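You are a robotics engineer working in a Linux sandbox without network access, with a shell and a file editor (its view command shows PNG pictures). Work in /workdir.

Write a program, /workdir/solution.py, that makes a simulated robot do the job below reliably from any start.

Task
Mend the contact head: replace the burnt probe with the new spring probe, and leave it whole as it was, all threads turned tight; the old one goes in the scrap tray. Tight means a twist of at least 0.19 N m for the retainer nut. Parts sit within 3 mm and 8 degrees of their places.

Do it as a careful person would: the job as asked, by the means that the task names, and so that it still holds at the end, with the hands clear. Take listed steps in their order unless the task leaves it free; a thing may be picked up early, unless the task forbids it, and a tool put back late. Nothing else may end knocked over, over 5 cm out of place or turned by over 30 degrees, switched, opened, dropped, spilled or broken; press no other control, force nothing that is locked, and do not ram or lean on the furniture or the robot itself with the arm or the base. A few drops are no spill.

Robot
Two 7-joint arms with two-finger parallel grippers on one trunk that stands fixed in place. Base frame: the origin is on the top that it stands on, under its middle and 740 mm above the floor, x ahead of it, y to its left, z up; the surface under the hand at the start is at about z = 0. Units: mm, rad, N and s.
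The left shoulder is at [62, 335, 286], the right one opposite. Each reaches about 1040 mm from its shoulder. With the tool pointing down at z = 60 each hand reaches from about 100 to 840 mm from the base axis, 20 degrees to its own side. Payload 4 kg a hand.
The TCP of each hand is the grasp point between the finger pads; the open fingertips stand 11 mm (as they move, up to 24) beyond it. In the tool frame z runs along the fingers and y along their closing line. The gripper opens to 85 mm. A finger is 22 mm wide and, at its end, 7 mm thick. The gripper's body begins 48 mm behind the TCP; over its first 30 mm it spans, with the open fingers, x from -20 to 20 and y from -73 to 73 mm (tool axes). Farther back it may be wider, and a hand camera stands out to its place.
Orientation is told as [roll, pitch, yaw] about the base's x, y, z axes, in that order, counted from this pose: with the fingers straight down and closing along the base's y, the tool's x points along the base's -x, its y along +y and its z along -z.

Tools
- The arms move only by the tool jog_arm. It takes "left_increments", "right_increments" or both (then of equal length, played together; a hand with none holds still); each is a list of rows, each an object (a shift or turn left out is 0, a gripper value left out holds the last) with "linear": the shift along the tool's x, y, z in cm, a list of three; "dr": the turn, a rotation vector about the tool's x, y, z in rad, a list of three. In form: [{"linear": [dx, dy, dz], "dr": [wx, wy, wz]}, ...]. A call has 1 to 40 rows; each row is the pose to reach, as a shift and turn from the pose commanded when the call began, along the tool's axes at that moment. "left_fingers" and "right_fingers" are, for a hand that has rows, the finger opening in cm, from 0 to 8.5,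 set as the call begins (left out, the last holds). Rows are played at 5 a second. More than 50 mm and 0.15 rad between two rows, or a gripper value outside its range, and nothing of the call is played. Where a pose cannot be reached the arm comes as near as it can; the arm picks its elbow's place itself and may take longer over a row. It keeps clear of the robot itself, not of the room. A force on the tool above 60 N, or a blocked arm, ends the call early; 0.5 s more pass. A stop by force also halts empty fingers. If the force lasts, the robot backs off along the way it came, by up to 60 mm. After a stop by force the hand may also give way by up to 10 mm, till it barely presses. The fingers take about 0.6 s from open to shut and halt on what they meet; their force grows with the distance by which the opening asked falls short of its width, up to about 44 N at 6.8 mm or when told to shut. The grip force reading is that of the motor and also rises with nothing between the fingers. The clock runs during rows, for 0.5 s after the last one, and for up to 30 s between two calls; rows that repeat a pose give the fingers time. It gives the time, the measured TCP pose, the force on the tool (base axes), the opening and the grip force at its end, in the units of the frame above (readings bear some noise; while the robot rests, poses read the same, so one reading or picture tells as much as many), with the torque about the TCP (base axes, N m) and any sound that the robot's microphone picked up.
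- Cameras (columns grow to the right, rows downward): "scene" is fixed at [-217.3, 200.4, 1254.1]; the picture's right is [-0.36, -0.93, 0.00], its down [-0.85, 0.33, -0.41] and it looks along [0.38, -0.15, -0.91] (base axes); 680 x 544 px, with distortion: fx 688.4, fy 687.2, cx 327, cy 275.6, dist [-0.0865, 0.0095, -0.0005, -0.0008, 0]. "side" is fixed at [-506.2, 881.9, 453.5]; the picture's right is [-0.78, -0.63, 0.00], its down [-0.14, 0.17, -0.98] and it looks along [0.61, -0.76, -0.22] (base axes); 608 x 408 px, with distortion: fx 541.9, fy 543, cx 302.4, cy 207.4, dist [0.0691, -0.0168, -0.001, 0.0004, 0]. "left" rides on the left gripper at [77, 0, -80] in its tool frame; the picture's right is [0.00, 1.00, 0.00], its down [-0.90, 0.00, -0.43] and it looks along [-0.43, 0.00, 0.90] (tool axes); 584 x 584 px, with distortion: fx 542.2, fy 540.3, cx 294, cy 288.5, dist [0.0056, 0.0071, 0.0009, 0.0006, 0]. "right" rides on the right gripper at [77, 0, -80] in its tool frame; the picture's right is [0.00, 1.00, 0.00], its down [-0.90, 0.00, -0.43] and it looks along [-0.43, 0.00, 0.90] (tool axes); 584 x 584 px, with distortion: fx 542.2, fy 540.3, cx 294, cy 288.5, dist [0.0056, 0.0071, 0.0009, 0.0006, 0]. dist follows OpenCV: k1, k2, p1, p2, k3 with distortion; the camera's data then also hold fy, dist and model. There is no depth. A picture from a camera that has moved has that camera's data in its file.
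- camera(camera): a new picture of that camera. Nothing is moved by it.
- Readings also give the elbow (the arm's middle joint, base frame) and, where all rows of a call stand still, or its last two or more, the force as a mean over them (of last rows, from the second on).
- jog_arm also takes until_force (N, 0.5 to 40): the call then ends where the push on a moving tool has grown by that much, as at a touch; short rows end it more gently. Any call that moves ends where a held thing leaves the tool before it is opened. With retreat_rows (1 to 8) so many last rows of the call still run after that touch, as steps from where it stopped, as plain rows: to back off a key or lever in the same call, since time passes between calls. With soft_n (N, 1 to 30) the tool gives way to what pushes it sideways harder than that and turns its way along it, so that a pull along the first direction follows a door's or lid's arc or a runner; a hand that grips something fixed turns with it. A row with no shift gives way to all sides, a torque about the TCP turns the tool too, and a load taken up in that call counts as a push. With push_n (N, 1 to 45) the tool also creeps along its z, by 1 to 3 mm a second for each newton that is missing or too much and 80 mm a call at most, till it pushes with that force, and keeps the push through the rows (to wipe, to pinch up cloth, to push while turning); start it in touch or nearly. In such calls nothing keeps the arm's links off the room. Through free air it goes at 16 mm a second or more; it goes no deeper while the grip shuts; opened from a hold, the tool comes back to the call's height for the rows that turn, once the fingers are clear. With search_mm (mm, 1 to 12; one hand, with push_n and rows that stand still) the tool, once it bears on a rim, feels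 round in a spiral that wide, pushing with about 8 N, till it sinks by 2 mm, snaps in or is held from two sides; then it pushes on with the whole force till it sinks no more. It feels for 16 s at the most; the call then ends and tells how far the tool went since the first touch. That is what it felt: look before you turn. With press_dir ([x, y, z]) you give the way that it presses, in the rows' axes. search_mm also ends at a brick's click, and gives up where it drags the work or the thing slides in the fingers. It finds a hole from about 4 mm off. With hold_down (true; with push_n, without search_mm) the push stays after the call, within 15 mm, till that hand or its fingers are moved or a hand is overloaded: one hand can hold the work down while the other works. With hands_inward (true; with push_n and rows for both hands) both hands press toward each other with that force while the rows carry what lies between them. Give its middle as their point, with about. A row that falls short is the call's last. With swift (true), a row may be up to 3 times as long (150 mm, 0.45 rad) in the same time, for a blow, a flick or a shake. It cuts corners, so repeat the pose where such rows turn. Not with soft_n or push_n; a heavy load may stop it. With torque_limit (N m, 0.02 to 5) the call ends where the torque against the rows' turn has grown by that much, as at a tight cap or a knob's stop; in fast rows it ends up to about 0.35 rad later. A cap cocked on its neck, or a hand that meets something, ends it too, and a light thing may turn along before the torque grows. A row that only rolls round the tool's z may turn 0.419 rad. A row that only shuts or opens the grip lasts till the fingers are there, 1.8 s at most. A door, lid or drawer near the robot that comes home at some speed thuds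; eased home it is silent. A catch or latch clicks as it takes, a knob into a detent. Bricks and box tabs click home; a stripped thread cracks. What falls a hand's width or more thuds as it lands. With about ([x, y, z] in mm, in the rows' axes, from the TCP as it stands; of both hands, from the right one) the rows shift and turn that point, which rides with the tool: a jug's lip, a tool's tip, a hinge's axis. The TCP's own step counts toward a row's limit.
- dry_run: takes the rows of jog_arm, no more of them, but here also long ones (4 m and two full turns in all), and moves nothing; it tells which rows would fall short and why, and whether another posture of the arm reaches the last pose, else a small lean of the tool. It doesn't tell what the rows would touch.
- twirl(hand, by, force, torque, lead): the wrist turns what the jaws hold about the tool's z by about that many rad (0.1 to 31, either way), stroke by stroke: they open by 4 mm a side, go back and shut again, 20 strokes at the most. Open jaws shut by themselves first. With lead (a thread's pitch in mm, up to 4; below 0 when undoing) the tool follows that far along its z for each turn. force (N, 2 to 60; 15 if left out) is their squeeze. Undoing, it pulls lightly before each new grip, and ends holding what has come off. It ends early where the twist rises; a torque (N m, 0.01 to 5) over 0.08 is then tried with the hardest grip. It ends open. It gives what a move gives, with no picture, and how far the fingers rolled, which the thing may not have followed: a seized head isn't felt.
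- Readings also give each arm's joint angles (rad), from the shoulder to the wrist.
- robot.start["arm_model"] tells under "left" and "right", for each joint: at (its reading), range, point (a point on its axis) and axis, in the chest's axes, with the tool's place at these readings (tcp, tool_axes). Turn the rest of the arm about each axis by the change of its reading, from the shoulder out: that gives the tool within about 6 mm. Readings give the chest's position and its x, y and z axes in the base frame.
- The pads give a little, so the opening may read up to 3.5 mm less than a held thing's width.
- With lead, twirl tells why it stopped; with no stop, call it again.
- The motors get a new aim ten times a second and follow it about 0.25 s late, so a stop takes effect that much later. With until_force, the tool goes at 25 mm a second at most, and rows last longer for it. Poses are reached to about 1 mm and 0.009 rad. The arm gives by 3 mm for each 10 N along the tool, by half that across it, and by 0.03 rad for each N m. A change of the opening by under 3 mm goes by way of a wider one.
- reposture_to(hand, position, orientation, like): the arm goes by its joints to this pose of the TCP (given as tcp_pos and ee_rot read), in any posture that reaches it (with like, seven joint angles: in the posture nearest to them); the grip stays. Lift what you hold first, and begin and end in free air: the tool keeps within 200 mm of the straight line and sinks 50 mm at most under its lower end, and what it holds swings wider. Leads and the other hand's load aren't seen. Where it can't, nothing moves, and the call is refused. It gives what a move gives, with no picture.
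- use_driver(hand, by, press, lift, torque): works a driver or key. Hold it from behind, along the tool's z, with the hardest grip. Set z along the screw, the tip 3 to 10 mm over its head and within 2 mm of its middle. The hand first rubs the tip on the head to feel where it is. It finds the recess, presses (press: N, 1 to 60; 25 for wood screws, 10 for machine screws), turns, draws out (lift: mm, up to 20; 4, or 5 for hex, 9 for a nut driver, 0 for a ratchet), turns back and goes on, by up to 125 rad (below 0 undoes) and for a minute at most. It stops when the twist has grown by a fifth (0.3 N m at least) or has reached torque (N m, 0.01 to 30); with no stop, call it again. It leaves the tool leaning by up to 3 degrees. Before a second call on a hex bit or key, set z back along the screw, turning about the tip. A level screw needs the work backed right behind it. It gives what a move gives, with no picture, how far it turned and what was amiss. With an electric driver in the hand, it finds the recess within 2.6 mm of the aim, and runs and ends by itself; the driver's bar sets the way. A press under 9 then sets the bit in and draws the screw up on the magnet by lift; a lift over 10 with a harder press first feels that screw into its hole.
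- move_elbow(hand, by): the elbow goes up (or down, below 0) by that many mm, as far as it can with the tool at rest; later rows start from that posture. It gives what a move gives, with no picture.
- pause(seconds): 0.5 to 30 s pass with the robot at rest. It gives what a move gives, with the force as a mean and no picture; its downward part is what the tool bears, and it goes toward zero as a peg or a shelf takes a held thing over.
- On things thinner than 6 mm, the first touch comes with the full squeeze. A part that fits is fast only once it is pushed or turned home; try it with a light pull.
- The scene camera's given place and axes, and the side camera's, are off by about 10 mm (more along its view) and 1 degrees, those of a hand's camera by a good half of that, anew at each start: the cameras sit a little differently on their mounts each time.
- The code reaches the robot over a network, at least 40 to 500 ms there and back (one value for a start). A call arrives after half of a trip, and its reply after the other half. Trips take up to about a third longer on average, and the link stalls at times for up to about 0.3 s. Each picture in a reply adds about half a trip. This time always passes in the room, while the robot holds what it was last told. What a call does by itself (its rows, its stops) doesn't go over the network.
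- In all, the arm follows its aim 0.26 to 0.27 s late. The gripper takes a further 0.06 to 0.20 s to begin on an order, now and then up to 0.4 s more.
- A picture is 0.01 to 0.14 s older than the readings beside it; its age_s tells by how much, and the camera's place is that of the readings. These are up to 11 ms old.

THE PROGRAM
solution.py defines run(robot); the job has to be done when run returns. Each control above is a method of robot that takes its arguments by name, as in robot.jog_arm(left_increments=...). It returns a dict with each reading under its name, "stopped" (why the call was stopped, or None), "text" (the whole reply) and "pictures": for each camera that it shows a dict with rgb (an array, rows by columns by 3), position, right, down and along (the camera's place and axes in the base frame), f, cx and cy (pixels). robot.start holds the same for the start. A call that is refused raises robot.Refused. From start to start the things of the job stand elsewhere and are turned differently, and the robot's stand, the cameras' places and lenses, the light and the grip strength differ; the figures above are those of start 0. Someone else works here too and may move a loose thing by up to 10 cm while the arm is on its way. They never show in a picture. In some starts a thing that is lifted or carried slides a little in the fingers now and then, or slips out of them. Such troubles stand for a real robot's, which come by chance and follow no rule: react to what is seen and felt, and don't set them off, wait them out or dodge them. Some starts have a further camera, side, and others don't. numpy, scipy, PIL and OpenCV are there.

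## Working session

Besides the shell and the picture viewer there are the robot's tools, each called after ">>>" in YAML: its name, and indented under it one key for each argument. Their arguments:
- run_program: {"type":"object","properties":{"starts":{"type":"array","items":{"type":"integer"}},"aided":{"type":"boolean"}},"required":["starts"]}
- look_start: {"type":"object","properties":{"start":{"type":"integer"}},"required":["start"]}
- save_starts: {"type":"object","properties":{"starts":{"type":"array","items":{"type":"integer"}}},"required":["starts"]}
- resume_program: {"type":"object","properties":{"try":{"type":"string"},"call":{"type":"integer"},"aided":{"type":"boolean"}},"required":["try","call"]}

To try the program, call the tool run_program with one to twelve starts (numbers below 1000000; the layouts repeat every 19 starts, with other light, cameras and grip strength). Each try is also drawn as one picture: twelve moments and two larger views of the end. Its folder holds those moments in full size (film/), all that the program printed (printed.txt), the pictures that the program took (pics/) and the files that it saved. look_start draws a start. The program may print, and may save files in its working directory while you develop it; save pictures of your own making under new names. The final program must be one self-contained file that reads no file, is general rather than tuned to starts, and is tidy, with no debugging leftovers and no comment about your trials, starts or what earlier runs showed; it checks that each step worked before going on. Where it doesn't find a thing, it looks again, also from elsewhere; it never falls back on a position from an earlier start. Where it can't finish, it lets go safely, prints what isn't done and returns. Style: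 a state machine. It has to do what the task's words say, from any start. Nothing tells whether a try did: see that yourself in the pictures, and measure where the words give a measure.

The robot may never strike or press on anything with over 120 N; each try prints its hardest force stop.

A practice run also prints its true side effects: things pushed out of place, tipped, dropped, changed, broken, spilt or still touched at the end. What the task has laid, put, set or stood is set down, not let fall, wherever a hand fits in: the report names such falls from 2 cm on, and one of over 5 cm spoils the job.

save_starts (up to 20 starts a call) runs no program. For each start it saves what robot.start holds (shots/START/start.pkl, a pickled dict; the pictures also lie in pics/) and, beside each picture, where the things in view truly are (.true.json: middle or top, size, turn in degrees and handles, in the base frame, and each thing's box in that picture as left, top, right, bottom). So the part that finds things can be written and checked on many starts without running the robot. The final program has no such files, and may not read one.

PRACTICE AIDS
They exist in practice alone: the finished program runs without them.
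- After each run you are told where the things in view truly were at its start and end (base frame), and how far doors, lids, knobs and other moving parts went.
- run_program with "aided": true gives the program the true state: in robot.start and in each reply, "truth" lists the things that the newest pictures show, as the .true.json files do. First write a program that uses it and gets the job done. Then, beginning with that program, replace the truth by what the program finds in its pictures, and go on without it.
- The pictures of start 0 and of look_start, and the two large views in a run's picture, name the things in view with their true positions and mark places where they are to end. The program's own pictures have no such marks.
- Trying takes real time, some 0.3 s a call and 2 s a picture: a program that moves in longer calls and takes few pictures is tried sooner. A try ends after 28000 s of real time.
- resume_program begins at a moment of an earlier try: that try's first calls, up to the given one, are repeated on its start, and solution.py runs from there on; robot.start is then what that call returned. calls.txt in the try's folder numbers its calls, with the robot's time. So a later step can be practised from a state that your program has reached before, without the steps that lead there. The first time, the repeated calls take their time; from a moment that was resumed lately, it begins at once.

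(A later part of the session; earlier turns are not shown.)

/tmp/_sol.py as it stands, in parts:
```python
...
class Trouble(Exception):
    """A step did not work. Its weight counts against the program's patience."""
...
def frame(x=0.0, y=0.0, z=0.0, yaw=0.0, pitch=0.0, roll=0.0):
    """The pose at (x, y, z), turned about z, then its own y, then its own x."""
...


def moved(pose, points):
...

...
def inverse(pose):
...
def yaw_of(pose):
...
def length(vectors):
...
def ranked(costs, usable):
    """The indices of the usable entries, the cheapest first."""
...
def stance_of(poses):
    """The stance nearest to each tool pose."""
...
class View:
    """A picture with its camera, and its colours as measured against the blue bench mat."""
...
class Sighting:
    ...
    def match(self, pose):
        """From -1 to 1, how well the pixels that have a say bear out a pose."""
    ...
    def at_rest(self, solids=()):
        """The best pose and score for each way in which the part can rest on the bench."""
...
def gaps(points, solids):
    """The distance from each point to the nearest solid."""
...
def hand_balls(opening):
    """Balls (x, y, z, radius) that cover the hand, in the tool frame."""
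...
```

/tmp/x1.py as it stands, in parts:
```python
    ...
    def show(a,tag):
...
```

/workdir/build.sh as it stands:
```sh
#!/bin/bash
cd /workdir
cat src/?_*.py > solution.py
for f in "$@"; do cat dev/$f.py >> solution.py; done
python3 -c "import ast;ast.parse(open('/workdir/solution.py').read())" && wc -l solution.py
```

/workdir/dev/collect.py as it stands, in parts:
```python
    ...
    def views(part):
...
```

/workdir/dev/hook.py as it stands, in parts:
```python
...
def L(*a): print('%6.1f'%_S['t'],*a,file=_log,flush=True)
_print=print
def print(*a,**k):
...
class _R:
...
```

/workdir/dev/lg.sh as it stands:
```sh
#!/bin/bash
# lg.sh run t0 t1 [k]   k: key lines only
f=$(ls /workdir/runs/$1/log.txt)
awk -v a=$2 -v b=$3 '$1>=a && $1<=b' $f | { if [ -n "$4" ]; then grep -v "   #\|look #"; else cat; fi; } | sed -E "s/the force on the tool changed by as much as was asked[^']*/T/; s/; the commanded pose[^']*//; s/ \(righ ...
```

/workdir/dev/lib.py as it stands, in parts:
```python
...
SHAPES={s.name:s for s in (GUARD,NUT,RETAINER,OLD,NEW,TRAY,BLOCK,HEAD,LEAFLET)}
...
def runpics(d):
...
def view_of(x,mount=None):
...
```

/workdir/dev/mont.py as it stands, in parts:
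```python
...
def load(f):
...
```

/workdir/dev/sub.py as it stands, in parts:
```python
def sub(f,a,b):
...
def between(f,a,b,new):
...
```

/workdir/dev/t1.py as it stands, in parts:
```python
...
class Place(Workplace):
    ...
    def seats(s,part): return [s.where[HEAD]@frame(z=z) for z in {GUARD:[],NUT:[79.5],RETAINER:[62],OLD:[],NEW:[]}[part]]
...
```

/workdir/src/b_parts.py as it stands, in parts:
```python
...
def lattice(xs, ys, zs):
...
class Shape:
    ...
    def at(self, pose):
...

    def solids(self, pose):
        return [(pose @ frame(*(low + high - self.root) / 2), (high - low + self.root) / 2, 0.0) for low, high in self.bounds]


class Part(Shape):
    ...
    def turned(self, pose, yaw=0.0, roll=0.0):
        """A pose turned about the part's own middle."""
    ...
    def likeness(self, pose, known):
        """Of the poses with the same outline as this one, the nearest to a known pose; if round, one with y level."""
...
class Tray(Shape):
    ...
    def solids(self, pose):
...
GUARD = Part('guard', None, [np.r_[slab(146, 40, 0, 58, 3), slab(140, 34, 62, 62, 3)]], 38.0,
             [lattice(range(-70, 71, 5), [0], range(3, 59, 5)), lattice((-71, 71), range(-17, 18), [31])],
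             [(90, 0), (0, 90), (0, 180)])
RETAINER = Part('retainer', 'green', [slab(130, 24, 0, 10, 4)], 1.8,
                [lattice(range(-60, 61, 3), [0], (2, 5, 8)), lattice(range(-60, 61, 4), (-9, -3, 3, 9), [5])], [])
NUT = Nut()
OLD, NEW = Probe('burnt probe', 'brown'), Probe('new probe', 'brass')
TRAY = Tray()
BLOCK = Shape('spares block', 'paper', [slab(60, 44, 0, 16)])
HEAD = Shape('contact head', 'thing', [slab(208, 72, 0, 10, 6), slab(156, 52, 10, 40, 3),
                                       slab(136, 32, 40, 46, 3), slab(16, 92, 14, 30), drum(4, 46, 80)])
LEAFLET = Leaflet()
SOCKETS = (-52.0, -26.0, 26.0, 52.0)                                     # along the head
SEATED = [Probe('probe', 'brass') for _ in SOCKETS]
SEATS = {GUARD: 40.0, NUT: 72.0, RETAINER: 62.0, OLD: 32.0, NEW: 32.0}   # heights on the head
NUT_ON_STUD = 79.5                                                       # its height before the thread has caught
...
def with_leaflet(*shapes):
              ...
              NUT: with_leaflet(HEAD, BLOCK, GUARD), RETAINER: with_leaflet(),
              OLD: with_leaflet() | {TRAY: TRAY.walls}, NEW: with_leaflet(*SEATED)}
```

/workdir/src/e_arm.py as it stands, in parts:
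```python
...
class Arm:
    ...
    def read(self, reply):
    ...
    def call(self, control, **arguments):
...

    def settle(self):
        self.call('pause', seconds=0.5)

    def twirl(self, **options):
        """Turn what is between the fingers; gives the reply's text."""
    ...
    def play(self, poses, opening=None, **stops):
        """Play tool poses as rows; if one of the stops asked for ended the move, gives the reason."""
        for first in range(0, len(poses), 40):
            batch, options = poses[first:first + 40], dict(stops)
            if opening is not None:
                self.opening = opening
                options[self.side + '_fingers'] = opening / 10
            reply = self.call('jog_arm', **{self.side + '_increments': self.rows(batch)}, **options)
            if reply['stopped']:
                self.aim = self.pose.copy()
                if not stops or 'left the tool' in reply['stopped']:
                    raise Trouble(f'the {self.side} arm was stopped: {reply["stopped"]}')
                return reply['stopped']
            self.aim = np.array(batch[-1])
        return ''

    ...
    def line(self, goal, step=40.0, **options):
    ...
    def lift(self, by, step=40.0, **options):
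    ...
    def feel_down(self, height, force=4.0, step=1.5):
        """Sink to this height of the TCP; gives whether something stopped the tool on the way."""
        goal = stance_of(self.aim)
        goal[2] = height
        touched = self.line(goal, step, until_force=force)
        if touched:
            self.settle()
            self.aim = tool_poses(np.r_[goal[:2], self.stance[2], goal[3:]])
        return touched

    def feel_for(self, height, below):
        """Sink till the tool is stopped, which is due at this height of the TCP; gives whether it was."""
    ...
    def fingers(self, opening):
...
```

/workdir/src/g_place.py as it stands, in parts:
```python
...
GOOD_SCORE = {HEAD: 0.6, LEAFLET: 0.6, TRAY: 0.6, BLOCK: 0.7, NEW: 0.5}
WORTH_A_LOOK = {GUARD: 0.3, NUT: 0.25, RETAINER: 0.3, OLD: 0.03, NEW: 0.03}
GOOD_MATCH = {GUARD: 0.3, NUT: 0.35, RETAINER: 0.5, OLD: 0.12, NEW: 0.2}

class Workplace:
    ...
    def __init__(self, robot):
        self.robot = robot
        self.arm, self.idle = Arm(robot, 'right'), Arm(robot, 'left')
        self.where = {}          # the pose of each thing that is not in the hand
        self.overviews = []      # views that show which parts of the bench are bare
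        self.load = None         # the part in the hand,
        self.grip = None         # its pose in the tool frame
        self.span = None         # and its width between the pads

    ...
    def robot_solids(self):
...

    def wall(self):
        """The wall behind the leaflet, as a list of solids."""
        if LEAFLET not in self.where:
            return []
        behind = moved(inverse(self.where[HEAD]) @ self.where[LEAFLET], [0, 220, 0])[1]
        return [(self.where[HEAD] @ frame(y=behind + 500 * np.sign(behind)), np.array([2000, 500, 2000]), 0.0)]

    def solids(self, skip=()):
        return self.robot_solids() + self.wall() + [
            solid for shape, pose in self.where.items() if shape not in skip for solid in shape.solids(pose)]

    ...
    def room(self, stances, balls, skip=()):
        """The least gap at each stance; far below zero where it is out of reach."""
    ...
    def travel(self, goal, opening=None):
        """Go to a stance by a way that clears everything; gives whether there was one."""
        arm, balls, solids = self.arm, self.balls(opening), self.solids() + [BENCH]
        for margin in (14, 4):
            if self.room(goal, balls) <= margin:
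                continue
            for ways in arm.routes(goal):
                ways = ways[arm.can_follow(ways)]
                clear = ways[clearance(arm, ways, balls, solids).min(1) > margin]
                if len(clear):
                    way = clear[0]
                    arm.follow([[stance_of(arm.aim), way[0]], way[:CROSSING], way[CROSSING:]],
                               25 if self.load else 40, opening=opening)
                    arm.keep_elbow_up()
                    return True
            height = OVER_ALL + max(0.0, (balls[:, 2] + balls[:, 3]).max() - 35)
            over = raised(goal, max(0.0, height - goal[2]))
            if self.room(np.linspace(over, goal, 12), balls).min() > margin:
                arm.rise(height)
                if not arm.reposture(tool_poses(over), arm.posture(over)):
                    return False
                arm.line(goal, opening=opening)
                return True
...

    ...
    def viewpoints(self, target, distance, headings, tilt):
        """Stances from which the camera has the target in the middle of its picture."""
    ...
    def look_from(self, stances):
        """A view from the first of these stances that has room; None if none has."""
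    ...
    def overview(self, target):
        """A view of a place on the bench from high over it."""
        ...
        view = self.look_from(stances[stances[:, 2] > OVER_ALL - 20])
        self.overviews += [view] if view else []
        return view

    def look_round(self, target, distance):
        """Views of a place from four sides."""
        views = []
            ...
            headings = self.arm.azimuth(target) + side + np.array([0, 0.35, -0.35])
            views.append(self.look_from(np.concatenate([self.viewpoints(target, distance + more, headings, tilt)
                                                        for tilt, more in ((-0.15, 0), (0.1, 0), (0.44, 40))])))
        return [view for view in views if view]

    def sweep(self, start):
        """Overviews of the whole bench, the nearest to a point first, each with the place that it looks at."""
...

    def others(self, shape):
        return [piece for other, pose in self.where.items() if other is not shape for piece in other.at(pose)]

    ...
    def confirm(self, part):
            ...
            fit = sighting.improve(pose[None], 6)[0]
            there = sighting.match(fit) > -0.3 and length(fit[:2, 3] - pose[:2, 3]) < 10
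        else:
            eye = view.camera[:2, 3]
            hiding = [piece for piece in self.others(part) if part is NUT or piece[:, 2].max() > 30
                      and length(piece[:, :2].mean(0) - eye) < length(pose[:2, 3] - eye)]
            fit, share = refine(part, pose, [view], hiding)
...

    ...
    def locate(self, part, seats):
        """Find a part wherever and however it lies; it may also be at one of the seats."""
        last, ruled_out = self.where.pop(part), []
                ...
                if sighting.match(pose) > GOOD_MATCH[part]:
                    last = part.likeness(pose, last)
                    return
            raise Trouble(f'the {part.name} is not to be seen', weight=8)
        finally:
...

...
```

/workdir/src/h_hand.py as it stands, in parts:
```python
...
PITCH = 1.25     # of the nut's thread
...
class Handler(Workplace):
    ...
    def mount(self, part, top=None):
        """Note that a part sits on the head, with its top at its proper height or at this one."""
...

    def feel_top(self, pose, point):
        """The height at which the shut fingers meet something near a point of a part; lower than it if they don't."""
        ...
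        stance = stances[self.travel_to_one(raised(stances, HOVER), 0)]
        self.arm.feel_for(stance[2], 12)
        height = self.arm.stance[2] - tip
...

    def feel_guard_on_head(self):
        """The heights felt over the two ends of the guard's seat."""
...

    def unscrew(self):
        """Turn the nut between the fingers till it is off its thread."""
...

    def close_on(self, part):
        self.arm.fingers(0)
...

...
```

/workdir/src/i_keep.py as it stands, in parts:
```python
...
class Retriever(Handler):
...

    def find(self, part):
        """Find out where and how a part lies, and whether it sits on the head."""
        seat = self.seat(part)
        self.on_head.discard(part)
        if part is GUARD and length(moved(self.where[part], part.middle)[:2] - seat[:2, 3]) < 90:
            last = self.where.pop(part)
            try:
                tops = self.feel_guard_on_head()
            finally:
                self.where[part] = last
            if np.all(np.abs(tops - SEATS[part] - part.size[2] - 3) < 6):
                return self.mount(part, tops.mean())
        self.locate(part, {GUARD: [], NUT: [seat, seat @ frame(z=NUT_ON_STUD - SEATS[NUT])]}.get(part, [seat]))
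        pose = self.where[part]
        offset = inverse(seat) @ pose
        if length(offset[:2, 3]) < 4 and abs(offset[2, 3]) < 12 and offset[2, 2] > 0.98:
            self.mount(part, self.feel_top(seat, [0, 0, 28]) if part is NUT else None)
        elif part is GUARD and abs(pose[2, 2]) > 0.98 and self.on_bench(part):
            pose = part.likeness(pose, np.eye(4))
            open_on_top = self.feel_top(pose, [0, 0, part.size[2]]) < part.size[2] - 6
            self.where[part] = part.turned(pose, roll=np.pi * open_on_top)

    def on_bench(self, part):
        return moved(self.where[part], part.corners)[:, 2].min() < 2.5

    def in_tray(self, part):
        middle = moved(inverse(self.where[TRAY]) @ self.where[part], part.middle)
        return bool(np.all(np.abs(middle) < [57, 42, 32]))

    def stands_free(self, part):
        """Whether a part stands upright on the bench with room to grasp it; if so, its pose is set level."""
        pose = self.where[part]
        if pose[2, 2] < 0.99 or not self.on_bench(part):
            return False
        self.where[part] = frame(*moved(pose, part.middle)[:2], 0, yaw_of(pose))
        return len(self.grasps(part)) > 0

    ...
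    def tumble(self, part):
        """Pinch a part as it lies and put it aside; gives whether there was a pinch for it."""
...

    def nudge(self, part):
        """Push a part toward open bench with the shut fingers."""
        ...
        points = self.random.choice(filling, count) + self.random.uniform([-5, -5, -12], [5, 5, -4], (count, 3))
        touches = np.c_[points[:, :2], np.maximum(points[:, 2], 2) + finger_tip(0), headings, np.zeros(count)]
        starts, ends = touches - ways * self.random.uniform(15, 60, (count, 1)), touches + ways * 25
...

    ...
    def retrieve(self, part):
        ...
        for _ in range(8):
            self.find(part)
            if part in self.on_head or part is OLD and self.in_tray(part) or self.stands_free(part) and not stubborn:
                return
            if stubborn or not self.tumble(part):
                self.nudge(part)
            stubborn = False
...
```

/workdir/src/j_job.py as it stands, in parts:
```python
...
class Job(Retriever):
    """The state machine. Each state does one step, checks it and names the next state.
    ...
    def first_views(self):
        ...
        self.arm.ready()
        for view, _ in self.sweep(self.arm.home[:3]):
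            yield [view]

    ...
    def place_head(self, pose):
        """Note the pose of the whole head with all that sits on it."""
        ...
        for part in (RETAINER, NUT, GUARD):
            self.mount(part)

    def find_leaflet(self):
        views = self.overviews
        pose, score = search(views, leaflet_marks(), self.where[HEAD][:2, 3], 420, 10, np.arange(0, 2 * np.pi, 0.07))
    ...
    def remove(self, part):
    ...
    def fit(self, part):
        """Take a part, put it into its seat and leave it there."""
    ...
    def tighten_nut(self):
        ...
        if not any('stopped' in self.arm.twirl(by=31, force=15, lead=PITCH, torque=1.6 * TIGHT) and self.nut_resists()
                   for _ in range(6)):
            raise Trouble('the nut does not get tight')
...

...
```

```bash
cd /workdir; cat > /tmp/p.py <<'EOF'
exec(open('/workdir/dev/sub.py').read())
# touch that is split over two calls
sub('src/e_arm.py','''        goal = stance_of(self.aim)
        goal[2] = height
        touched = self.line(goal, step, until_force=force)
        if touched:
''','''        goal, unloaded = stance_of(self.aim), self.force[2]
        step, goal[2] = max(step, (goal[2] - height) / 36), height
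        touched = self.line(goal, step, until_force=force) or self.force[2] > unloaded + force + 1
        if touched:
''')
sub('src/e_arm.py','''                    raise Trouble(f'the {self.side} arm was stopped: {reply["stopped"]}')
                return''','''                    raise self.mishap(reply['stopped'])
                return''')
sub('src/e_arm.py','''            raise Trouble(f'the {self.side} arm was stopped: {reply["stopped"]}')
        return True''','''            raise self.mishap(reply['stopped'])
        return True''')
sub('src/e_arm.py','''    def settle(self):''','''    def mishap(self, stop):
        return Trouble(f'the {self.side} arm was stopped: {stop}', weight=1 if 'left the tool' in stop else 4)

    def settle(self):''')
# parts
sub('src/b_parts.py',"range(-60, 61, 4), (-9, -3, 3, 9), [5])], [])","range(-60, 61, 4), (-9, -3, 3, 9), [5])], [(0, 90)])")
sub('src/b_parts.py',"OLD: with_leaflet() | {TRAY: TRAY.walls}","OLD: with_leaflet(*SEATED) | {TRAY: TRAY.walls}")
# workplace
sub('src/g_place.py',"WORTH_A_LOOK = {GUARD: 0.3,","WORTH_A_LOOK = {GUARD: 0.25,")
sub('src/g_place.py',"RETAINER: 0.5, OLD: 0.12, NEW: 0.2}","RETAINER: 0.5, OLD: 0.3, NEW: 0.2}")
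sub('src/g_place.py','''        self.load = None         # the part''','''        self.ends = None         # how far the bench is known to reach either way along the head
        self.load = None         # the part''')
between('src/g_place.py',"    def wall(self):","    def solids(",'''    def walls(self):
        """Solids for the walls that may stand behind the leaflet and beyond the known ends of the bench."""
        if HEAD not in self.where:
            return []
        head = self.where[HEAD]
        middles = [(end + 2000 * np.sign(end), 0) for end in self.ends]
        if LEAFLET in self.where:
            behind = moved(inverse(head) @ self.where[LEAFLET], [0, 220, 0])[1]
            middles.append((0, behind + 2000 * np.sign(behind)))
        return [(head @ frame(*middle), np.full(3, 2000), 0.0) for middle in middles]

    def measure_bench(self):
        """Put the bench's ends beyond the head, the working arm and all the mat that the overviews show."""
        head, ticks = self.where[HEAD], np.arange(-1500, 1501, 20)
        arm = moved(inverse(head), [self.arm.shoulder, self.arm.home[:3]])[:, 0]
        reached = np.r_[-420, 420, arm - 160, arm + 160]
        if self.overviews:
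            bare = self.bare(moved(head, lattice(ticks, range(-300, 301, 20), [0])))
            reached = np.r_[reached, ticks[bare.reshape(len(ticks), -1).sum(1) > 4]]
        self.ends = reached.min(), reached.max()

''')
sub('src/g_place.py',"self.robot_solids() + self.wall() + [","self.robot_solids() + self.walls() + [")
sub('src/g_place.py',"            if self.room(np.linspace(over, goal, 12), balls).min() > margin:","            if self.room(np.linspace(over, goal, 12), balls).min() > margin and gaps(over[:3], self.walls()) > 150:")
sub('src/g_place.py','''        self.overviews += [view] if view else []
        return view
''','''        self.overviews += [view] if view else []
        if HEAD in self.where:
            self.measure_bench()
        return view
''')
sub('src/g_place.py','''            views.append(self.look_from(np.concatenate([self.viewpoints(target, distance + more, headings, tilt)
                                                        for tilt, more in ((-0.15, 0), (0.1, 0), (0.44, 40))])))
''','''            kinds = (-0.15, 0), (0.1, 0), (0.44, 40), (-0.15, 150), (0.2, 150)
            views.append(self.look_from(np.concatenate([self.viewpoints(target, distance + more, headings, tilt)
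                                                        for tilt, more in kinds])))
''')
between('src/g_place.py',"    def sweep(self","    def others",'''    def sweep(self, start, radius=800):
        """Overviews of the bench round a point, the nearest first, each with the place that it looks at."""
        places = np.r_[[start * [1, 1, 0]], lattice(range(-20, 901, 230), range(-750, 501, 250), [0])]
        distances = length(places - places[0])
        for index in ranked(distances, distances < radius):
            view = (index == 0 or gaps(places[index], self.walls()) > 60) and self.overview(places[index])
            if view:
                yield view, places[index]

''')
sub('src/g_place.py',"sighting.match(fit) > -0.3 and length(fit[:2, 3] - pose[:2, 3]) < 10","sighting.match(fit) > 0.4 and length(fit[:2, 3] - pose[:2, 3]) < 8")
sub('src/g_place.py',"piece[:, 2].max() > 30\n","piece[:, 2].max() > 35\n")
sub('src/g_place.py','''"""Find a part wherever and however it lies; it may also be at one of the seats."""''','''"""Find a part wherever and however it lies, which may be at one of the seats; gives the sighting."""''')
sub('src/g_place.py','''                    last = part.likeness(pose, last)
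                    return
''','''                    last = part.likeness(pose, last)
                    return sighting
''')
sub('src/j_job.py',"self.sweep(self.arm.home[:3]):","self.sweep(self.arm.home[:3], 350):")
sub('src/j_job.py','''            self.mount(part)

    def find_leaflet''','''            self.mount(part)
        self.measure_bench()

    def find_leaflet''')
sub('src/j_job.py',"                   for _ in range(6)):","                   for _ in range(10)):")
# nut
between('src/h_hand.py',"    def unscrew(self):","    def close_on",'''    def nut_lifts(self):
        """Whether the nut between the fingers follows a light pull; if it does not, it is let go."""
        arm, level = self.arm, stance_of(self.arm.aim)
        arm.fingers(0)
        if not arm.lift(8, 1, until_force=4):
            return True
        arm.line(level, 2)
        arm.fingers(NUT.width + 10)
        return False

    def unscrew(self):
        """Turn the nut between the fingers till it is off its thread."""
        arm, pose = self.arm, self.where[NUT]
        gripped = arm.stance[2] - pose[2, 3]
        for _ in range(10):
            if pose[2, 3] < NUT_ON_STUD - 1 or not self.nut_lifts():
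                arm.twirl(by=-31, force=25, lead=-PITCH)
            pose[2, 3] = arm.stance[2] - gripped
            if arm.width < NUT.width + 3:
                return
        raise Trouble('the nut does not come off its thread', weight=4)

''')
sub('src/h_hand.py',"def feel_top(self, pose, point):","def feel_top(self, pose, point, below=12):")
sub('src/h_hand.py',"self.arm.feel_for(stance[2], 12)","self.arm.feel_for(stance[2], below)")
# retrieving
between('src/i_keep.py',"    def find(self, part):","    def on_bench",'''    def find(self, part):
        """Find out where and how a part lies, and whether it sits on the head; gives whether that is sure."""
        seat = self.seat(part)
        self.on_head.discard(part)
        if part is GUARD and length(moved(self.where[part], part.middle)[:2] - seat[:2, 3]) < 90:
            last = self.where.pop(part)
            try:
                tops = self.feel_guard_on_head()
            finally:
                self.where[part] = last
            if np.all(np.abs(tops - SEATS[part] - part.size[2] - 3) < 6):
                self.mount(part, tops.mean())
                return True
        sighting = self.locate(part, {GUARD: [], NUT: [seat, seat @ frame(z=NUT_ON_STUD - SEATS[NUT])]}.get(part, [seat]))
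        pose = self.where[part]
        offset = inverse(seat) @ pose
        if length(offset[:2, 3]) < 4 and abs(offset[2, 3]) < 12 and offset[2, 2] > 0.98:
            self.mount(part, self.feel_top(seat, [0, 0, 28]) if part is NUT else None)
        elif part is GUARD and np.abs(pose[2, 1:3]).max() > 0.98 and self.on_bench(part):
            return self.feel_how_guard_rests(sighting)
        return True

    def feel_how_guard_rests(self, sighting):
        """Pictures of the clear guard leave it open which side is up; gives whether its height tells."""
        (upright, _), _, (on_side, _), _ = sighting.at_rest(self.solids([GUARD]))
        _, wide, high = GUARD.size
        top = self.feel_top(upright, [0, 0, high], high - wide + 10)
        if abs(top - wide) < 3:
            self.where[GUARD] = GUARD.likeness(on_side, self.where[GUARD])
        elif abs(top - high) < 3 or top < wide:
            self.where[GUARD] = GUARD.turned(upright, roll=np.pi * (top < wide))
        else:
            return False
        return True

''')
between('src/i_keep.py',"    def nudge(self","        touches = ",'''    def on_edge(self, part):
        return part is RETAINER and abs(self.where[part][2, 1]) > 0.98 and self.on_bench(part)

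    def nudge(self, part):
        """Push a part toward open bench with the shut fingers; the retainer on its edge is pushed over."""
        pose = self.where[part]
        count, balls, filling = 1500, hand_balls(0), moved(pose, part.filling)
        angles, headings = self.random.uniform(0, 2 * np.pi, (2, count))
        points = self.random.choice(filling, count) + self.random.uniform([-5, -5, -12], [5, 5, -4], (count, 3))
        if self.on_edge(part):
            angles = yaw_of(pose) + np.pi / 2 * np.sign(angles - np.pi)
            points = moved(pose, part.middle + np.outer(self.random.uniform(-25, 25, count), [1, 0, 0])) + [0, 0, 7]
        ways = np.c_[np.cos(angles), np.sin(angles), np.zeros((count, 3))]
''')
sub('src/i_keep.py','''            self.find(part)
            if part in self.on_head or part is OLD and self.in_tray(part) or self.stands_free(part) and not stubborn:
                return
            if stubborn or not self.tumble(part):
''','''            stubborn |= not self.find(part) or self.on_edge(part)
            if part in self.on_head or part is OLD and self.in_tray(part) or self.stands_free(part) and not stubborn:
                return
            if stubborn or not self.tumble(part):
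''')
EOF
python3 /tmp/p.py; grep -n "wall()" src/*.py; cat > dev/resume.py <<'EOF'

# ---- resume from a moment of an earlier try (practice only)
import json, glob, os
def run(robot):
    cfg=json.load(open('/workdir/dev/resume.json')); d='/workdir/runs/'+cfg['run']
    r=_R(robot); r.start=pickle.load(open('/workdir/shots/%s/start.pkl'%cfg['run'].split('start')[1],'rb'))
    xs=pickle.load(open(d+'/pics.pkl','rb'))
    fs=[f for f in sorted(glob.glob(d+'/pics/*.png'),key=lambda f:int(os.path.basename(f).split('_')[0])) if not os.path.basename(f).startswith('000') and ('right' in f or 'left' in f)][-len(xs):]
    j=Job(r); _S['job']=j; x=[x for x in xs if x['n']<=cfg['look']][-1]; j.arm.mount=x['mount']
    shapes={s.name:s for s in (GUARD,NUT,RETAINER,OLD,NEW,TRAY,BLOCK,HEAD,LEAFLET)}
    for y,f in list(zip(xs,fs))[:11]:
        j.arm.pose,j.arm.width=y['tool'],y['width']; j.overviews.append(View(dict(y['picture'],rgb=cv2.imread(f)[:,:,::-1].copy()),j.arm))
    head=x['where']['contact head']; j.place_head(head); j.on_head=set(SEATED)
    for y in xs:
        if y['n']<=x['n']: j.where.update({shapes[k]:p for k,p in y['where'].items() if k in shapes})
        if y['n']<=x['n'] and 'burnt probe' in y['where'] and len(j.on_head)==4:
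            j.socket=SOCKETS[np.abs(np.array(SOCKETS)-moved(inverse(head),y['where']['burnt probe'][:3,3])[0]).argmin()]
            q=SEATED[SOCKETS.index(j.socket)]; j.on_head.remove(q); del j.where[q]
    j.on_head|={p for p in SEATS if p in j.where and length(j.where[p][:3,3]-j.seat(p)[:3,3])<9}
    reply=j.arm.call('pause',seconds=0.5); j.idle.read(reply); j.idle.parked=True; j.arm.aim=j.arm.pose.copy(); j.arm.opening=j.arm.width
    j.arm.call('twirl',hand='right',by=0.1) if cfg.get('twirl') else None
    j.interrupted=getattr(j,cfg['state']); j.find_head=j.recover
    try: j.run()
    except Exception as e:
        L(traceback.format_exc()); print('EXC',repr(e)[:200])
    pickle.dump(_S['pics'],open('pics.pkl','wb'))
    _print('end',_S['state'],_S['t'],_S['n'],'tumbles',_S.get('tumbles',0),'nudges',_S.get('nudges',0),'cpu %d'%time.process_time())
EOF
dev/lg.sh 015_start77 1215 1250; grep -n "1234\|1236\|1237\|1238" runs/015_start77/calls.txt | head -5 | cut -c1-150
```

```text
1218.0 #448 {n: 17, uf: 6} [200.7, 364.1, 25.7] [1.57 0. ] w 45.9 q [1.27 0.01 0.21] 
1220.8 #450 {n: 3} [200.7, 364.1, 25.8] [1.57 0. ] w 45.9 q [1.27 0.01 0.21] 
1223.5 #452 {n: 3} [199.7, 363.2, 25.5] [1.57 0. ] w 45.9 q [1.26 0.01 0.21] 
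1226.4 #454 {n: 1, fingers: 0.0} [199.7, 363.2, 25.3] [1.57 0. ] w 23.9 q [1.26 0.01 0.21] 
1230.0 #456 {n: 7, uf: 20} [198.9, 362.8, 41.8] [1.57 0. ] IN[-0.5 0.1 -0.6] tilt 0 w 23.9 q [1.25 0.01 0.21] 
1231.6 #457 {n: 4} [198.7, 362.8, 56.4] [1.57 0. ] IN[-0.5 0.3 -0. ] tilt 0 w 23.9 q [1.23 0.01 0.21] 
1234.0 #458 {n: 18} [200.7, 360.1, 106.2] [1.57 0. ] IN[ 5.9 1.3 73.8] tilt 90 w 0.2 q [1.19 0. 0.2 ] [stopped in row 7: the held thing left the tool]
1234.0 PRINT fit_retainer Trouble: the right arm was stopped: stopped in row 7: the held thing left the tool
1234.0 STATE recover (share 1.00)
1236.6 #460 {n: 1, fingers: 0.82} [198.9, 360.3, 105.9] [1.57 0. ] w 8.2 q [1.19 0. 0.21] 
1240.4 #462 {n: 5} [199.0, 359.9, 195.4] [1.57 0.01] w 8.2 q [1.25 0.04 0.21] [OOR: row 3 (row 3: joint 4 at its end (1 is at the shoulder); shor]
1242.5 #463 {n: 5} [198.3, 357.9, 206.6] [1.57 0.01] w 8.2 q [1.23 0.06 0.21] [OOR: row 1 (row 1: joint 4 at its end (1 is at the shoulder); shor]
1245.8 #464 reposture_to {} [209.2, 341.5, 331.0] [1.87 0.44] w 8.2 q [ 0.68 -0.05 0.67] 
1247.5 #465 {n: 1, fingers: 8.5} [209.3, 341.7, 330.7] [1.87 0.44] w 85.2 q [ 0.68 -0.05 0.67] 
1248.9 look #467 [209.3 341.7 330.8 1.87 0.44]
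1248.9 match retainer 1 ([198.8, 368.3, 5.0], 87, 0) 0.01
458:458 1234.0 s jog_arm
460:460 1236.6 s jog_arm
461:461 1237.9 s pause
1234:1234 2852.2 s camera
1236:1236 2857.8 s jog_arm
```

```bash
cd /workdir; echo '{"run":"015_start77","look":458,"state":"fit_retainer"}' > dev/resume.json; ./build.sh hook resume
```

```text
2141 solution.py
```

>>> resume_program:
  try: "015_start77"
  call: 459
  aided: true

```text
start 77: the program ran to its end; ended at 1628 s after 118 calls; force stops 0; side effects: none; picture: runs/017_start77/film.png
truly, at the start (base frame, mm): spring probe middle [290.0, 182.0, 55.0], turned -90.0 degrees; spring probe middle [290.0, 156.0, 55.0], turned -90.0 degrees; spring probe middle [219.0, 190.0, 23.0], turned -150.0 degrees; spring probe middle [290.0, 78.0, 55.0], turned -90.0 degrees; probe retainer middle [290.0, 130.0, 67.0], turned -90.0 degrees; retainer nut middle [290.0, 130.0, 83.0], turned -90.0 degrees; probe guard middle [290.0, 130.0, 71.0], turned -90.0 degrees; burnt probe middle [290.0, 104.0, 55.0], turned -90.0 degrees; scrap tray top [310.0, -120.0, 4.0], turned -90.0 degrees; leaflet middle [503.0, 122.0, 133.0], turned -84.0 degrees; scrap tray middle [310.0, -120.0, 15.0], turned -90.0 degrees; spares block middle [290.0, 340.0, 8.0], turned -90.0 degrees
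truly, at the end (base frame, mm): spring probe middle [290.0, 182.0, 55.0], turned -90.0 degrees; spring probe middle [290.0, 156.0, 55.0], turned -90.0 degrees; spring probe middle [212.0, 129.0, 6.0], turned 62.0 degrees; spring probe middle [290.0, 78.0, 55.0], turned -90.0 degrees; probe retainer middle [291.0, 130.0, 67.0], turned -90.0 degrees; retainer nut middle [290.0, 130.0, 83.0], turned 122.0 degrees; probe guard middle [290.0, 130.0, 71.0], turned -90.0 degrees; burnt probe middle [310.0, -121.0, 27.0], turned -135.0 degrees; scrap tray top [310.0, -120.0, 4.0], turned -90.0 degrees; leaflet middle [503.0, 122.0, 133.0], turned -84.0 degrees; spares block middle [290.0, 340.0, 8.0], turned -90.0 degrees; scrap tray middle [310.0, -120.0, 15.0], turned -90.0 degrees
end withdraw 1627.9 118 tumbles 0 nudges 0 cpu 12
```

```bash
cd /workdir; ls runs | tail -4; dev/lg.sh 015_start77 1136 1216 | cut -c1-190; echo ------; dev/lg.sh 017_start77 0 1420 | head -50 | cut -c1-190
```

```text
015_start82
015_start83
015_start84
017_start77
1136.1 look #412 [158.9 182.1 153.8 -3.06 -0.15]
1136.1 match new probe 5 ([217.5, 184.4, 23.0], 44, 0) 0.46
1136.1 LOCATE new probe ok ([217.5, 184.4, 23.0], 44, 0) TRUE ([217.0, 184.0, 23.0], -163.0, 0, [0.0, 46.0])
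1136.1 STATE fit_new_probe (share 0.46)
1147.7 #413 {n: 9, fingers: 3.4} [217.9, 183.1, 110.8] [2.34 0. ] w 34.4 q [ 0.74 -0.19 0.95] 
1149.0 look #415 [217.8 183.1 110.9 2.34 0. ]
1149.0 confirm new probe ok ([217.4, 184.3, 23.0], 19, 0) share 0.63 TRUE ([217.0, 184.0, 23.0], -163.0, 0, [0.0, 46.0])
1151.3 #416 {n: 3} [217.8, 183.1, 110.9] [2.34 0. ] w 34.4 q [ 0.74 -0.19 0.95] 
1154.0 #418 {n: 3} [216.5, 184.9, 111.9] [2.34 0. ] w 34.4 q [ 0.74 -0.19 0.95] 
1156.8 #420 {n: 3} [218.1, 184.8, 111.9] [2.34 0. ] w 34.4 q [ 0.74 -0.19 0.95] 
1159.6 #422 {n: 3} [217.3, 184.2, 111.9] [2.34 0. ] w 34.4 q [ 0.74 -0.19 0.95] 
1165.2 #424 {n: 17, uf: 6} [216.9, 184.5, 40.6] [2.34 0. ] w 34.4 q [ 0.85 -0.18 0.93] 
1168.3 #426 {n: 1, fingers: 0.0} [216.9, 184.6, 40.7] [2.34 0. ] w 12.0 q [ 0.84 -0.18 0.93] 
1171.9 #428 {n: 7, uf: 20} [217.0, 184.1, 57.2] [2.34 0. ] IN[ 0.5 -0.1 0.5] tilt 0 w 12.0 q [ 0.82 -0.18 0.93] 
1173.6 #429 {n: 4} [216.6, 184.2, 71.5] [2.34 0. ] IN[ 0.2 0.2 -0.2] tilt 0 w 12.0 q [ 0.8 -0.19 0.93] 
1177.3 #430 {n: 13} [288.7, 105.2, 137.6] [1.57 0.01] IN[ 0.4 0.3 -0.1] tilt 0 w 12.0 q [ 0.6 -0. 0.49] 
1179.1 #431 {n: 5} [288.8, 105.0, 128.7] [1.58 0.01] IN[-0.4 0.2 -0. ] tilt 0 w 12.0 q [ 0.61 -0. 0.49] 
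1181.9 #433 {n: 3} [289.6, 104.1, 128.6] [1.58 0.01] IN[ 0.5 0.4 -0.1] tilt 0 w 12.0 q [ 0.61 -0. 0.49] 
1192.5 #435 {n: 40, uf: 5} [290.3, 104.4, 72.8] [1.58 0. ] IN[ 0.2 -0.3 0.1] tilt 0 w 12.0 q [ 0.7 -0.01 0.49] [stopped in row 40: T]
1195.1 #437 {n: 1, fingers: 3.4} [291.4, 104.5, 72.9] [1.57 0.01] w 34.2 q [ 0.7 -0.01 0.49] 
1198.7 #439 {n: 7} [290.2, 103.2, 142.9] [1.57 0.01] w 34.2 q [ 0.59 -0.02 0.48] 
1202.7 #440 {n: 15, fingers: 8.5} [302.0, 128.0, 143.7] [0. 0.] w 84.9 q [ 0.66 0.39 -0.85] 
1204.0 look #442 [302. 128. 143.9 0. 0. ]
1204.0 brass [0.87 0.88 0.86 0.88]
1204.0 STATE fit_retainer (share 0.63)
1208.8 #443 {n: 15, fingers: 4.6} [200.2, 363.6, 94.9] [1.57 0. ] w 45.9 q [1.21 0.01 0.21] 
1210.1 look #445 [200.3 363.6 95.1 1.57 0. ]
1210.1 confirm retainer ok ([199.7, 363.8, 5.0], 90, 0) share 1.00 TRUE ([200.0, 363.0, 5.0], -90.0, 0, [0.0, 10.0])
1212.2 #446 {n: 3} [200.3, 363.6, 95.1] [1.57 0. ] w 45.9 q [1.21 0.01 0.21] 
------
1233.4 STATE recover (share 0.00)
1236.0 #3 {n: 1, fingers: 0.81} [290.0, 127.8, 122.9] [1.57 0. ] w 8.0 q [ 0.66 -0.03 0.45] 
1239.2 #5 {n: 5} [289.4, 129.1, 219.9] [1.57 0. ] w 8.0 q [ 0.55 -0.02 0.46] 
1242.0 #6 {n: 9, fingers: 8.5} [209.3, 345.5, 329.4] [1.87 0.44] w 84.9 q [ 0.7 -0.18 0.62] 
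1243.4 look #8 [209.4 345.4 329.5 1.87 0.44]
1243.4 match retainer 1 ([199.1, 362.6, 5.0], -90, 0) 0.98
1249.9 #9 {n: 23, fingers: 8.5} [283.0, 304.3, 200.3] [-0.58 -0.15] w 84.9 q [ 0.98 0.33 -1.63] 
1251.2 look #11 [283.1 304.4 200.2 -0.58 -0.15]
1257.4 #12 {n: 23, fingers: 8.5} [212.3, 344.0, 264.9] [2.02 0.44] w 84.9 q [ 0.75 -0.22 0.82] 
1258.8 look #14 [212.2 344. 264.9 2.02 0.44]
1258.8 match retainer 3 ([198.9, 363.1, 5.0], 90, 0) 0.97
1258.8 LOCATE retainer <<run_path>.Sighting object at 0x7f9253a0f610> ([198.9, 363.1, 5.0], 90, 0) TRUE ([199.0, 363.0, 5.0], -90.0, 0, [0.0, 10.0])
1258.8 STATE fit_retainer (share 0.97)
1265.5 #15 {n: 7, fingers: 4.6} [197.8, 362.6, 93.7] [ 1.57 -0. ] w 46.1 q [1.21 0.04 0.21] 
1266.9 look #17 [198. 362.6 94.1 1.57 0. ]
1266.9 confirm retainer ok ([198.8, 363.3, 5.0], 90, 0) share 1.00 TRUE ([199.0, 363.0, 5.0], -90.0, 0, [0.0, 10.0])
1269.0 #18 {n: 3} [197.3, 363.6, 94.9] [1.57 0. ] w 46.1 q [1.21 0.04 0.21] 
1271.8 #20 {n: 3} [198.9, 362.9, 95.9] [1.57 0. ] w 46.1 q [1.21 0.04 0.21] 
1277.5 #22 {n: 17, uf: 6} [198.9, 363.4, 23.8] [1.57 0. ] w 46.1 q [1.27 0.04 0.21] 
1280.4 #24 {n: 3} [199.0, 363.7, 26.1] [1.57 0. ] w 46.1 q [1.27 0.04 0.21] 
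1283.5 #26 {n: 1, fingers: 0.0} [198.9, 363.6, 25.9] [1.57 0. ] w 24.1 q [1.27 0.04 0.21] 
1287.1 #28 {n: 7, uf: 20} [199.3, 362.6, 42.4] [1.57 0. ] IN[-0.3 -0.4 0.5] tilt 0 w 24.1 q [1.25 0.04 0.21] 
1288.8 #29 {n: 4} [199.4, 363.0, 56.8] [1.57 0. ] IN[ 0.3 -0.5 -0.1] tilt 0 w 24.1 q [1.24 0.04 0.21] 
1293.3 #30 {n: 17} [291.2, 131.1, 124.5] [ 1.57 -0.01] IN[ 0.4 -0.2 -0.4] tilt 1 w 24.1 q [0.67 0.02 0.48] 
1295.2 #31 {n: 5} [289.7, 131.4, 114.4] [1.57 0. ] IN[-0.1 0.3 -0.5] tilt 0 w 24.1 q [0.68 0.02 0.48] 
1297.9 #33 {n: 3} [290.9, 129.5, 115.0] [1.57 0. ] IN[-0.2 0.1 0.1] tilt 0 w 24.1 q [0.68 0.02 0.48] 
1300.8 #35 {n: 3} [289.2, 130.0, 113.4] [1.57 0. ] IN[ 0.3 -0.2 0.5] tilt 0 w 24.1 q [0.68 0.02 0.48] 
1303.5 #37 {n: 3} [290.0, 130.5, 113.4] [1.57 0. ] IN[-0.2 0. 0.5] tilt 0 w 24.1 q [0.68 0.02 0.48] 
1310.0 #39 {n: 24, uf: 5} [290.6, 129.7, 88.1] [1.57 0. ] IN[-0.4 0.4 0.2] tilt 0 w 24.1 q [0.72 0.01 0.48] [stopped in row 22: T]
1312.8 #41 {n: 1, fingers: 4.6} [290.6, 129.7, 88.0] [1.57 0. ] w 46.5 q [0.72 0.01 0.48] 
1316.5 #43 {n: 7} [290.4, 129.4, 159.2] [1.57 0. ] w 46.5 q [0.62 0.01 0.47] 
1317.9 look #45 [290.4 129.3 159. 1.57 0. ]
1317.9 STATE fit_nut (share 1.00)
1320.9 #46 {n: 7, fingers: 4.6} [109.8, 148.7, 101.5] [ 1.45 -0.01] w 46.5 q [0.64 0.04 0.02] 
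1322.2 look #48 [110. 148.8 101.7 1.45 -0. ]
1322.2 confirm nut ok ([110.4, 148.2, 11.5], -5, 0) share 1.00 TRUE ([110.0, 147.0, 12.0], 13.0, 0, [0.0, 23.0])
1324.4 #49 {n: 3} [111.6, 148.5, 101.6] [ 1.45 -0.01] w 46.5 q [0.64 0.04 0.02] 
1327.2 #51 {n: 3} [110.5, 148.1, 103.7] [ 1.45 -0. ] w 46.5 q [0.63 0.04 0.02] 
1332.8 #53 {n: 17, uf: 6} [109.2, 147.9, 33.9] [ 1.45 -0.01] w 46.5 q [0.76 0.02 0.02] 
1335.7 #55 {n: 3} [110.6, 147.8, 33.8] [ 1.45 -0.01] w 46.5 q [0.76 0.02 0.02] 
1338.5 #57 {n: 1, fingers: 0.0} [110.6, 147.8, 33.7] [ 1.45 -0.01] w 23.2 q [0.76 0.02 0.02] 
1342.2 #59 {n: 7, uf: 20} [111.0, 147.6, 49.9] [ 1.45 -0.01] IN[-0.9 0.1 -0.3] tilt 0 w 23.2 q [0.73 0.02 0.02] 
1343.8 #60 {n: 4} [110.7, 147.5, 64.1] [ 1.45 -0. ] IN[-0.8 0.4 -0.1] tilt 0 w 23.2 q [0.7 0.02 0.01] 
1346.9 #61 {n: 10} [288.6, 128.6, 131.5] [ 1.05 -0.01] IN[-0.9 -0.2 0.3] tilt 0 w 23.2 q [0.66 0.14 0.03] 
1348.5 #62 {n: 4} [289.5, 129.0, 121.7] [ 1.05 -0.01] IN[-1.2 0.1 0.5] tilt 0 w 23.2 q [0.67 0.14 0.03] 
1351.3 #64 {n: 3} [289.7, 129.9, 121.8] [ 1.05 -0.01] IN[-1.2 -0.2 0.6] tilt 0 w 23.2 q [0.67 0.14 0.03] 
1355.2 #66 {n: 12, uf: 5} [290.3, 130.8, 112.7] [ 1.05 -0.01] IN[-1. 0.1 0.5] tilt 0 w 23.2 q [0.69 0.14 0.03] [stopped in row 9: T]
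1356.5 STATE tighten_nut (share 1.00)
1418.7 #68 twirl {by: 31, force: 15, lead: 1.25, torque: 0.3} [290.2, 130.1, 110.0] [-2.45 0.01] w 34.8 q [ 0.78 0.76 -3.06] [fingers rolled: 16.057, strokes: 6]
```

View /workdir/runs/017_start77/film.png

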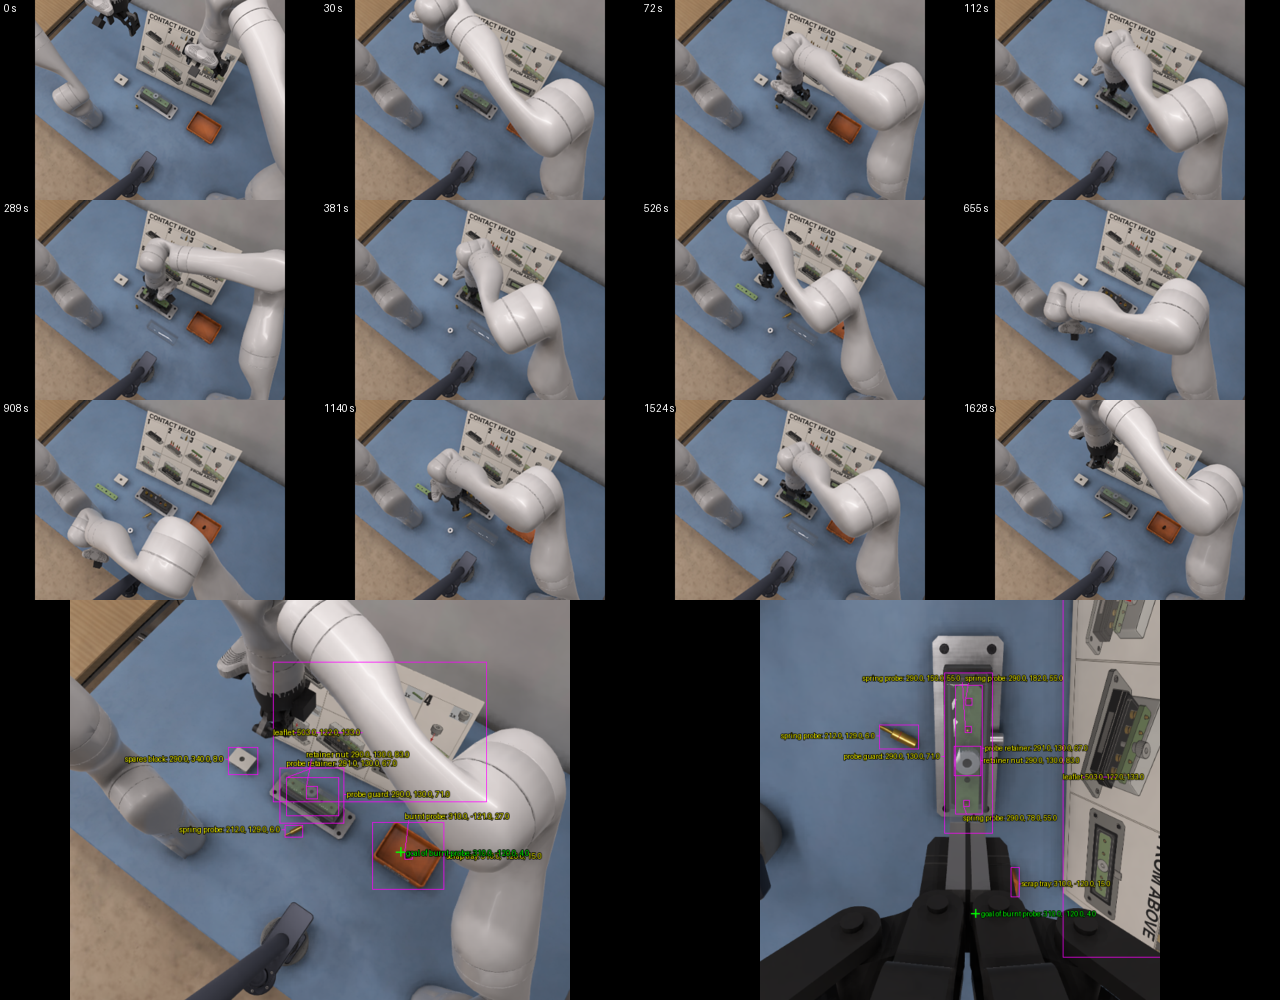

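```bash
cd /workdir; dev/lg.sh 015_start77 1245 1300 | grep "look #" | head -4; python3 dev/t8.py retainer 015_start77:467; python3 - <<'EOF'
exec(open('/workdir/dev/lib.py').read())
np.set_printoptions(precision=2,suppress=True,linewidth=200)
import pickle
class Rb:
    start=pickle.load(open('/workdir/shots/77/start.pkl','rb')); Refused=KeyError
j=Job(Rb()); P=runpics('015_start77'); x=P[467]; j.arm.mount=x['mount']
j.overviews=[view_of(y) for y in list(P.values())[:11]]
j.place_head(x['where']['contact head']); j.where.update({SHAPES[k]:p for k,p in x['where'].items() if k in SHAPES}); print('ends',j.ends)
del j.where[RETAINER]
S=j.sighting(RETAINER,[view_of(x)],[200,360,0],330); f=S.at_rest(); print([(round(s),round(S.match(p),2),moved(p,RETAINER.middle)) for p,s in f])
j.where[RETAINER]=f[1][0]; print(j.on_edge(RETAINER))
j.travel_to_one=lambda st,o=None:(print('ways',len(st),st[0]),0)[1]; j.reach_down=lambda p,s:print('down',s); j.arm.line=lambda g,*a,**k:print('line',g); j.arm.lift=lambda *a,**k:0
j.nudge(RETAINER)
EOF
```

```text
1248.9 look #467 [209.3 341.7 330.8 1.87 0.44]
1253.4 look #470 [208.4 227.3 330.9 1.32 0.44]
1257.9 look #473 [245.5 401.3 314. 1.89 0.7 ]
1263.8 look #476 [-12.9 228.4 332.6 1.71 0.44]
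ends (np.float64(-619.9416921893776), np.float64(480.0))
[(44, np.float64(0.01), array([198.78, 368.3 ,   5.  ])), (1474, np.float64(1.0), array([201.89, 367.01,  12.  ]))]
TrueTraceback (most recent call last):
  File "/workdir/dev/t8.py", line 12, in <module>
    S=W.sighting(part,vs,t['centre'],part.size.max()/2+55); pose=S.best_pose([],W.solids())
                                                                                ~~~~~~~~^^
  File "/tmp/_sol.py", line 1120, in solids
    return self.robot_solids() + self.walls() + [
                                 ~~~~~~~~~~^^
  File "/tmp/_sol.py", line 1103, in walls
    middles = [(end + 2000 * np.sign(end), 0) for end in self.ends]
                                                         ^^^^^^^^^
AttributeError: 'Place' object has no attribute 'ends'
Traceback (most recent call last):
  File "<stdin>", line 13, in <module>
  File "/tmp/_sol.py", line 1699, in nudge
    index = best[self.travel_to_one(raised(starts[best], HOVER), 0)]
                 ~~~~~~~~~~~~~~~~~~^^^^^^^^^^^^^^^^^^^^^^^^^^^^^^^^
  File "<stdin>", line 12, in <lambda>
IndexError: index 0 is out of bounds for axis 0 with size 0
```

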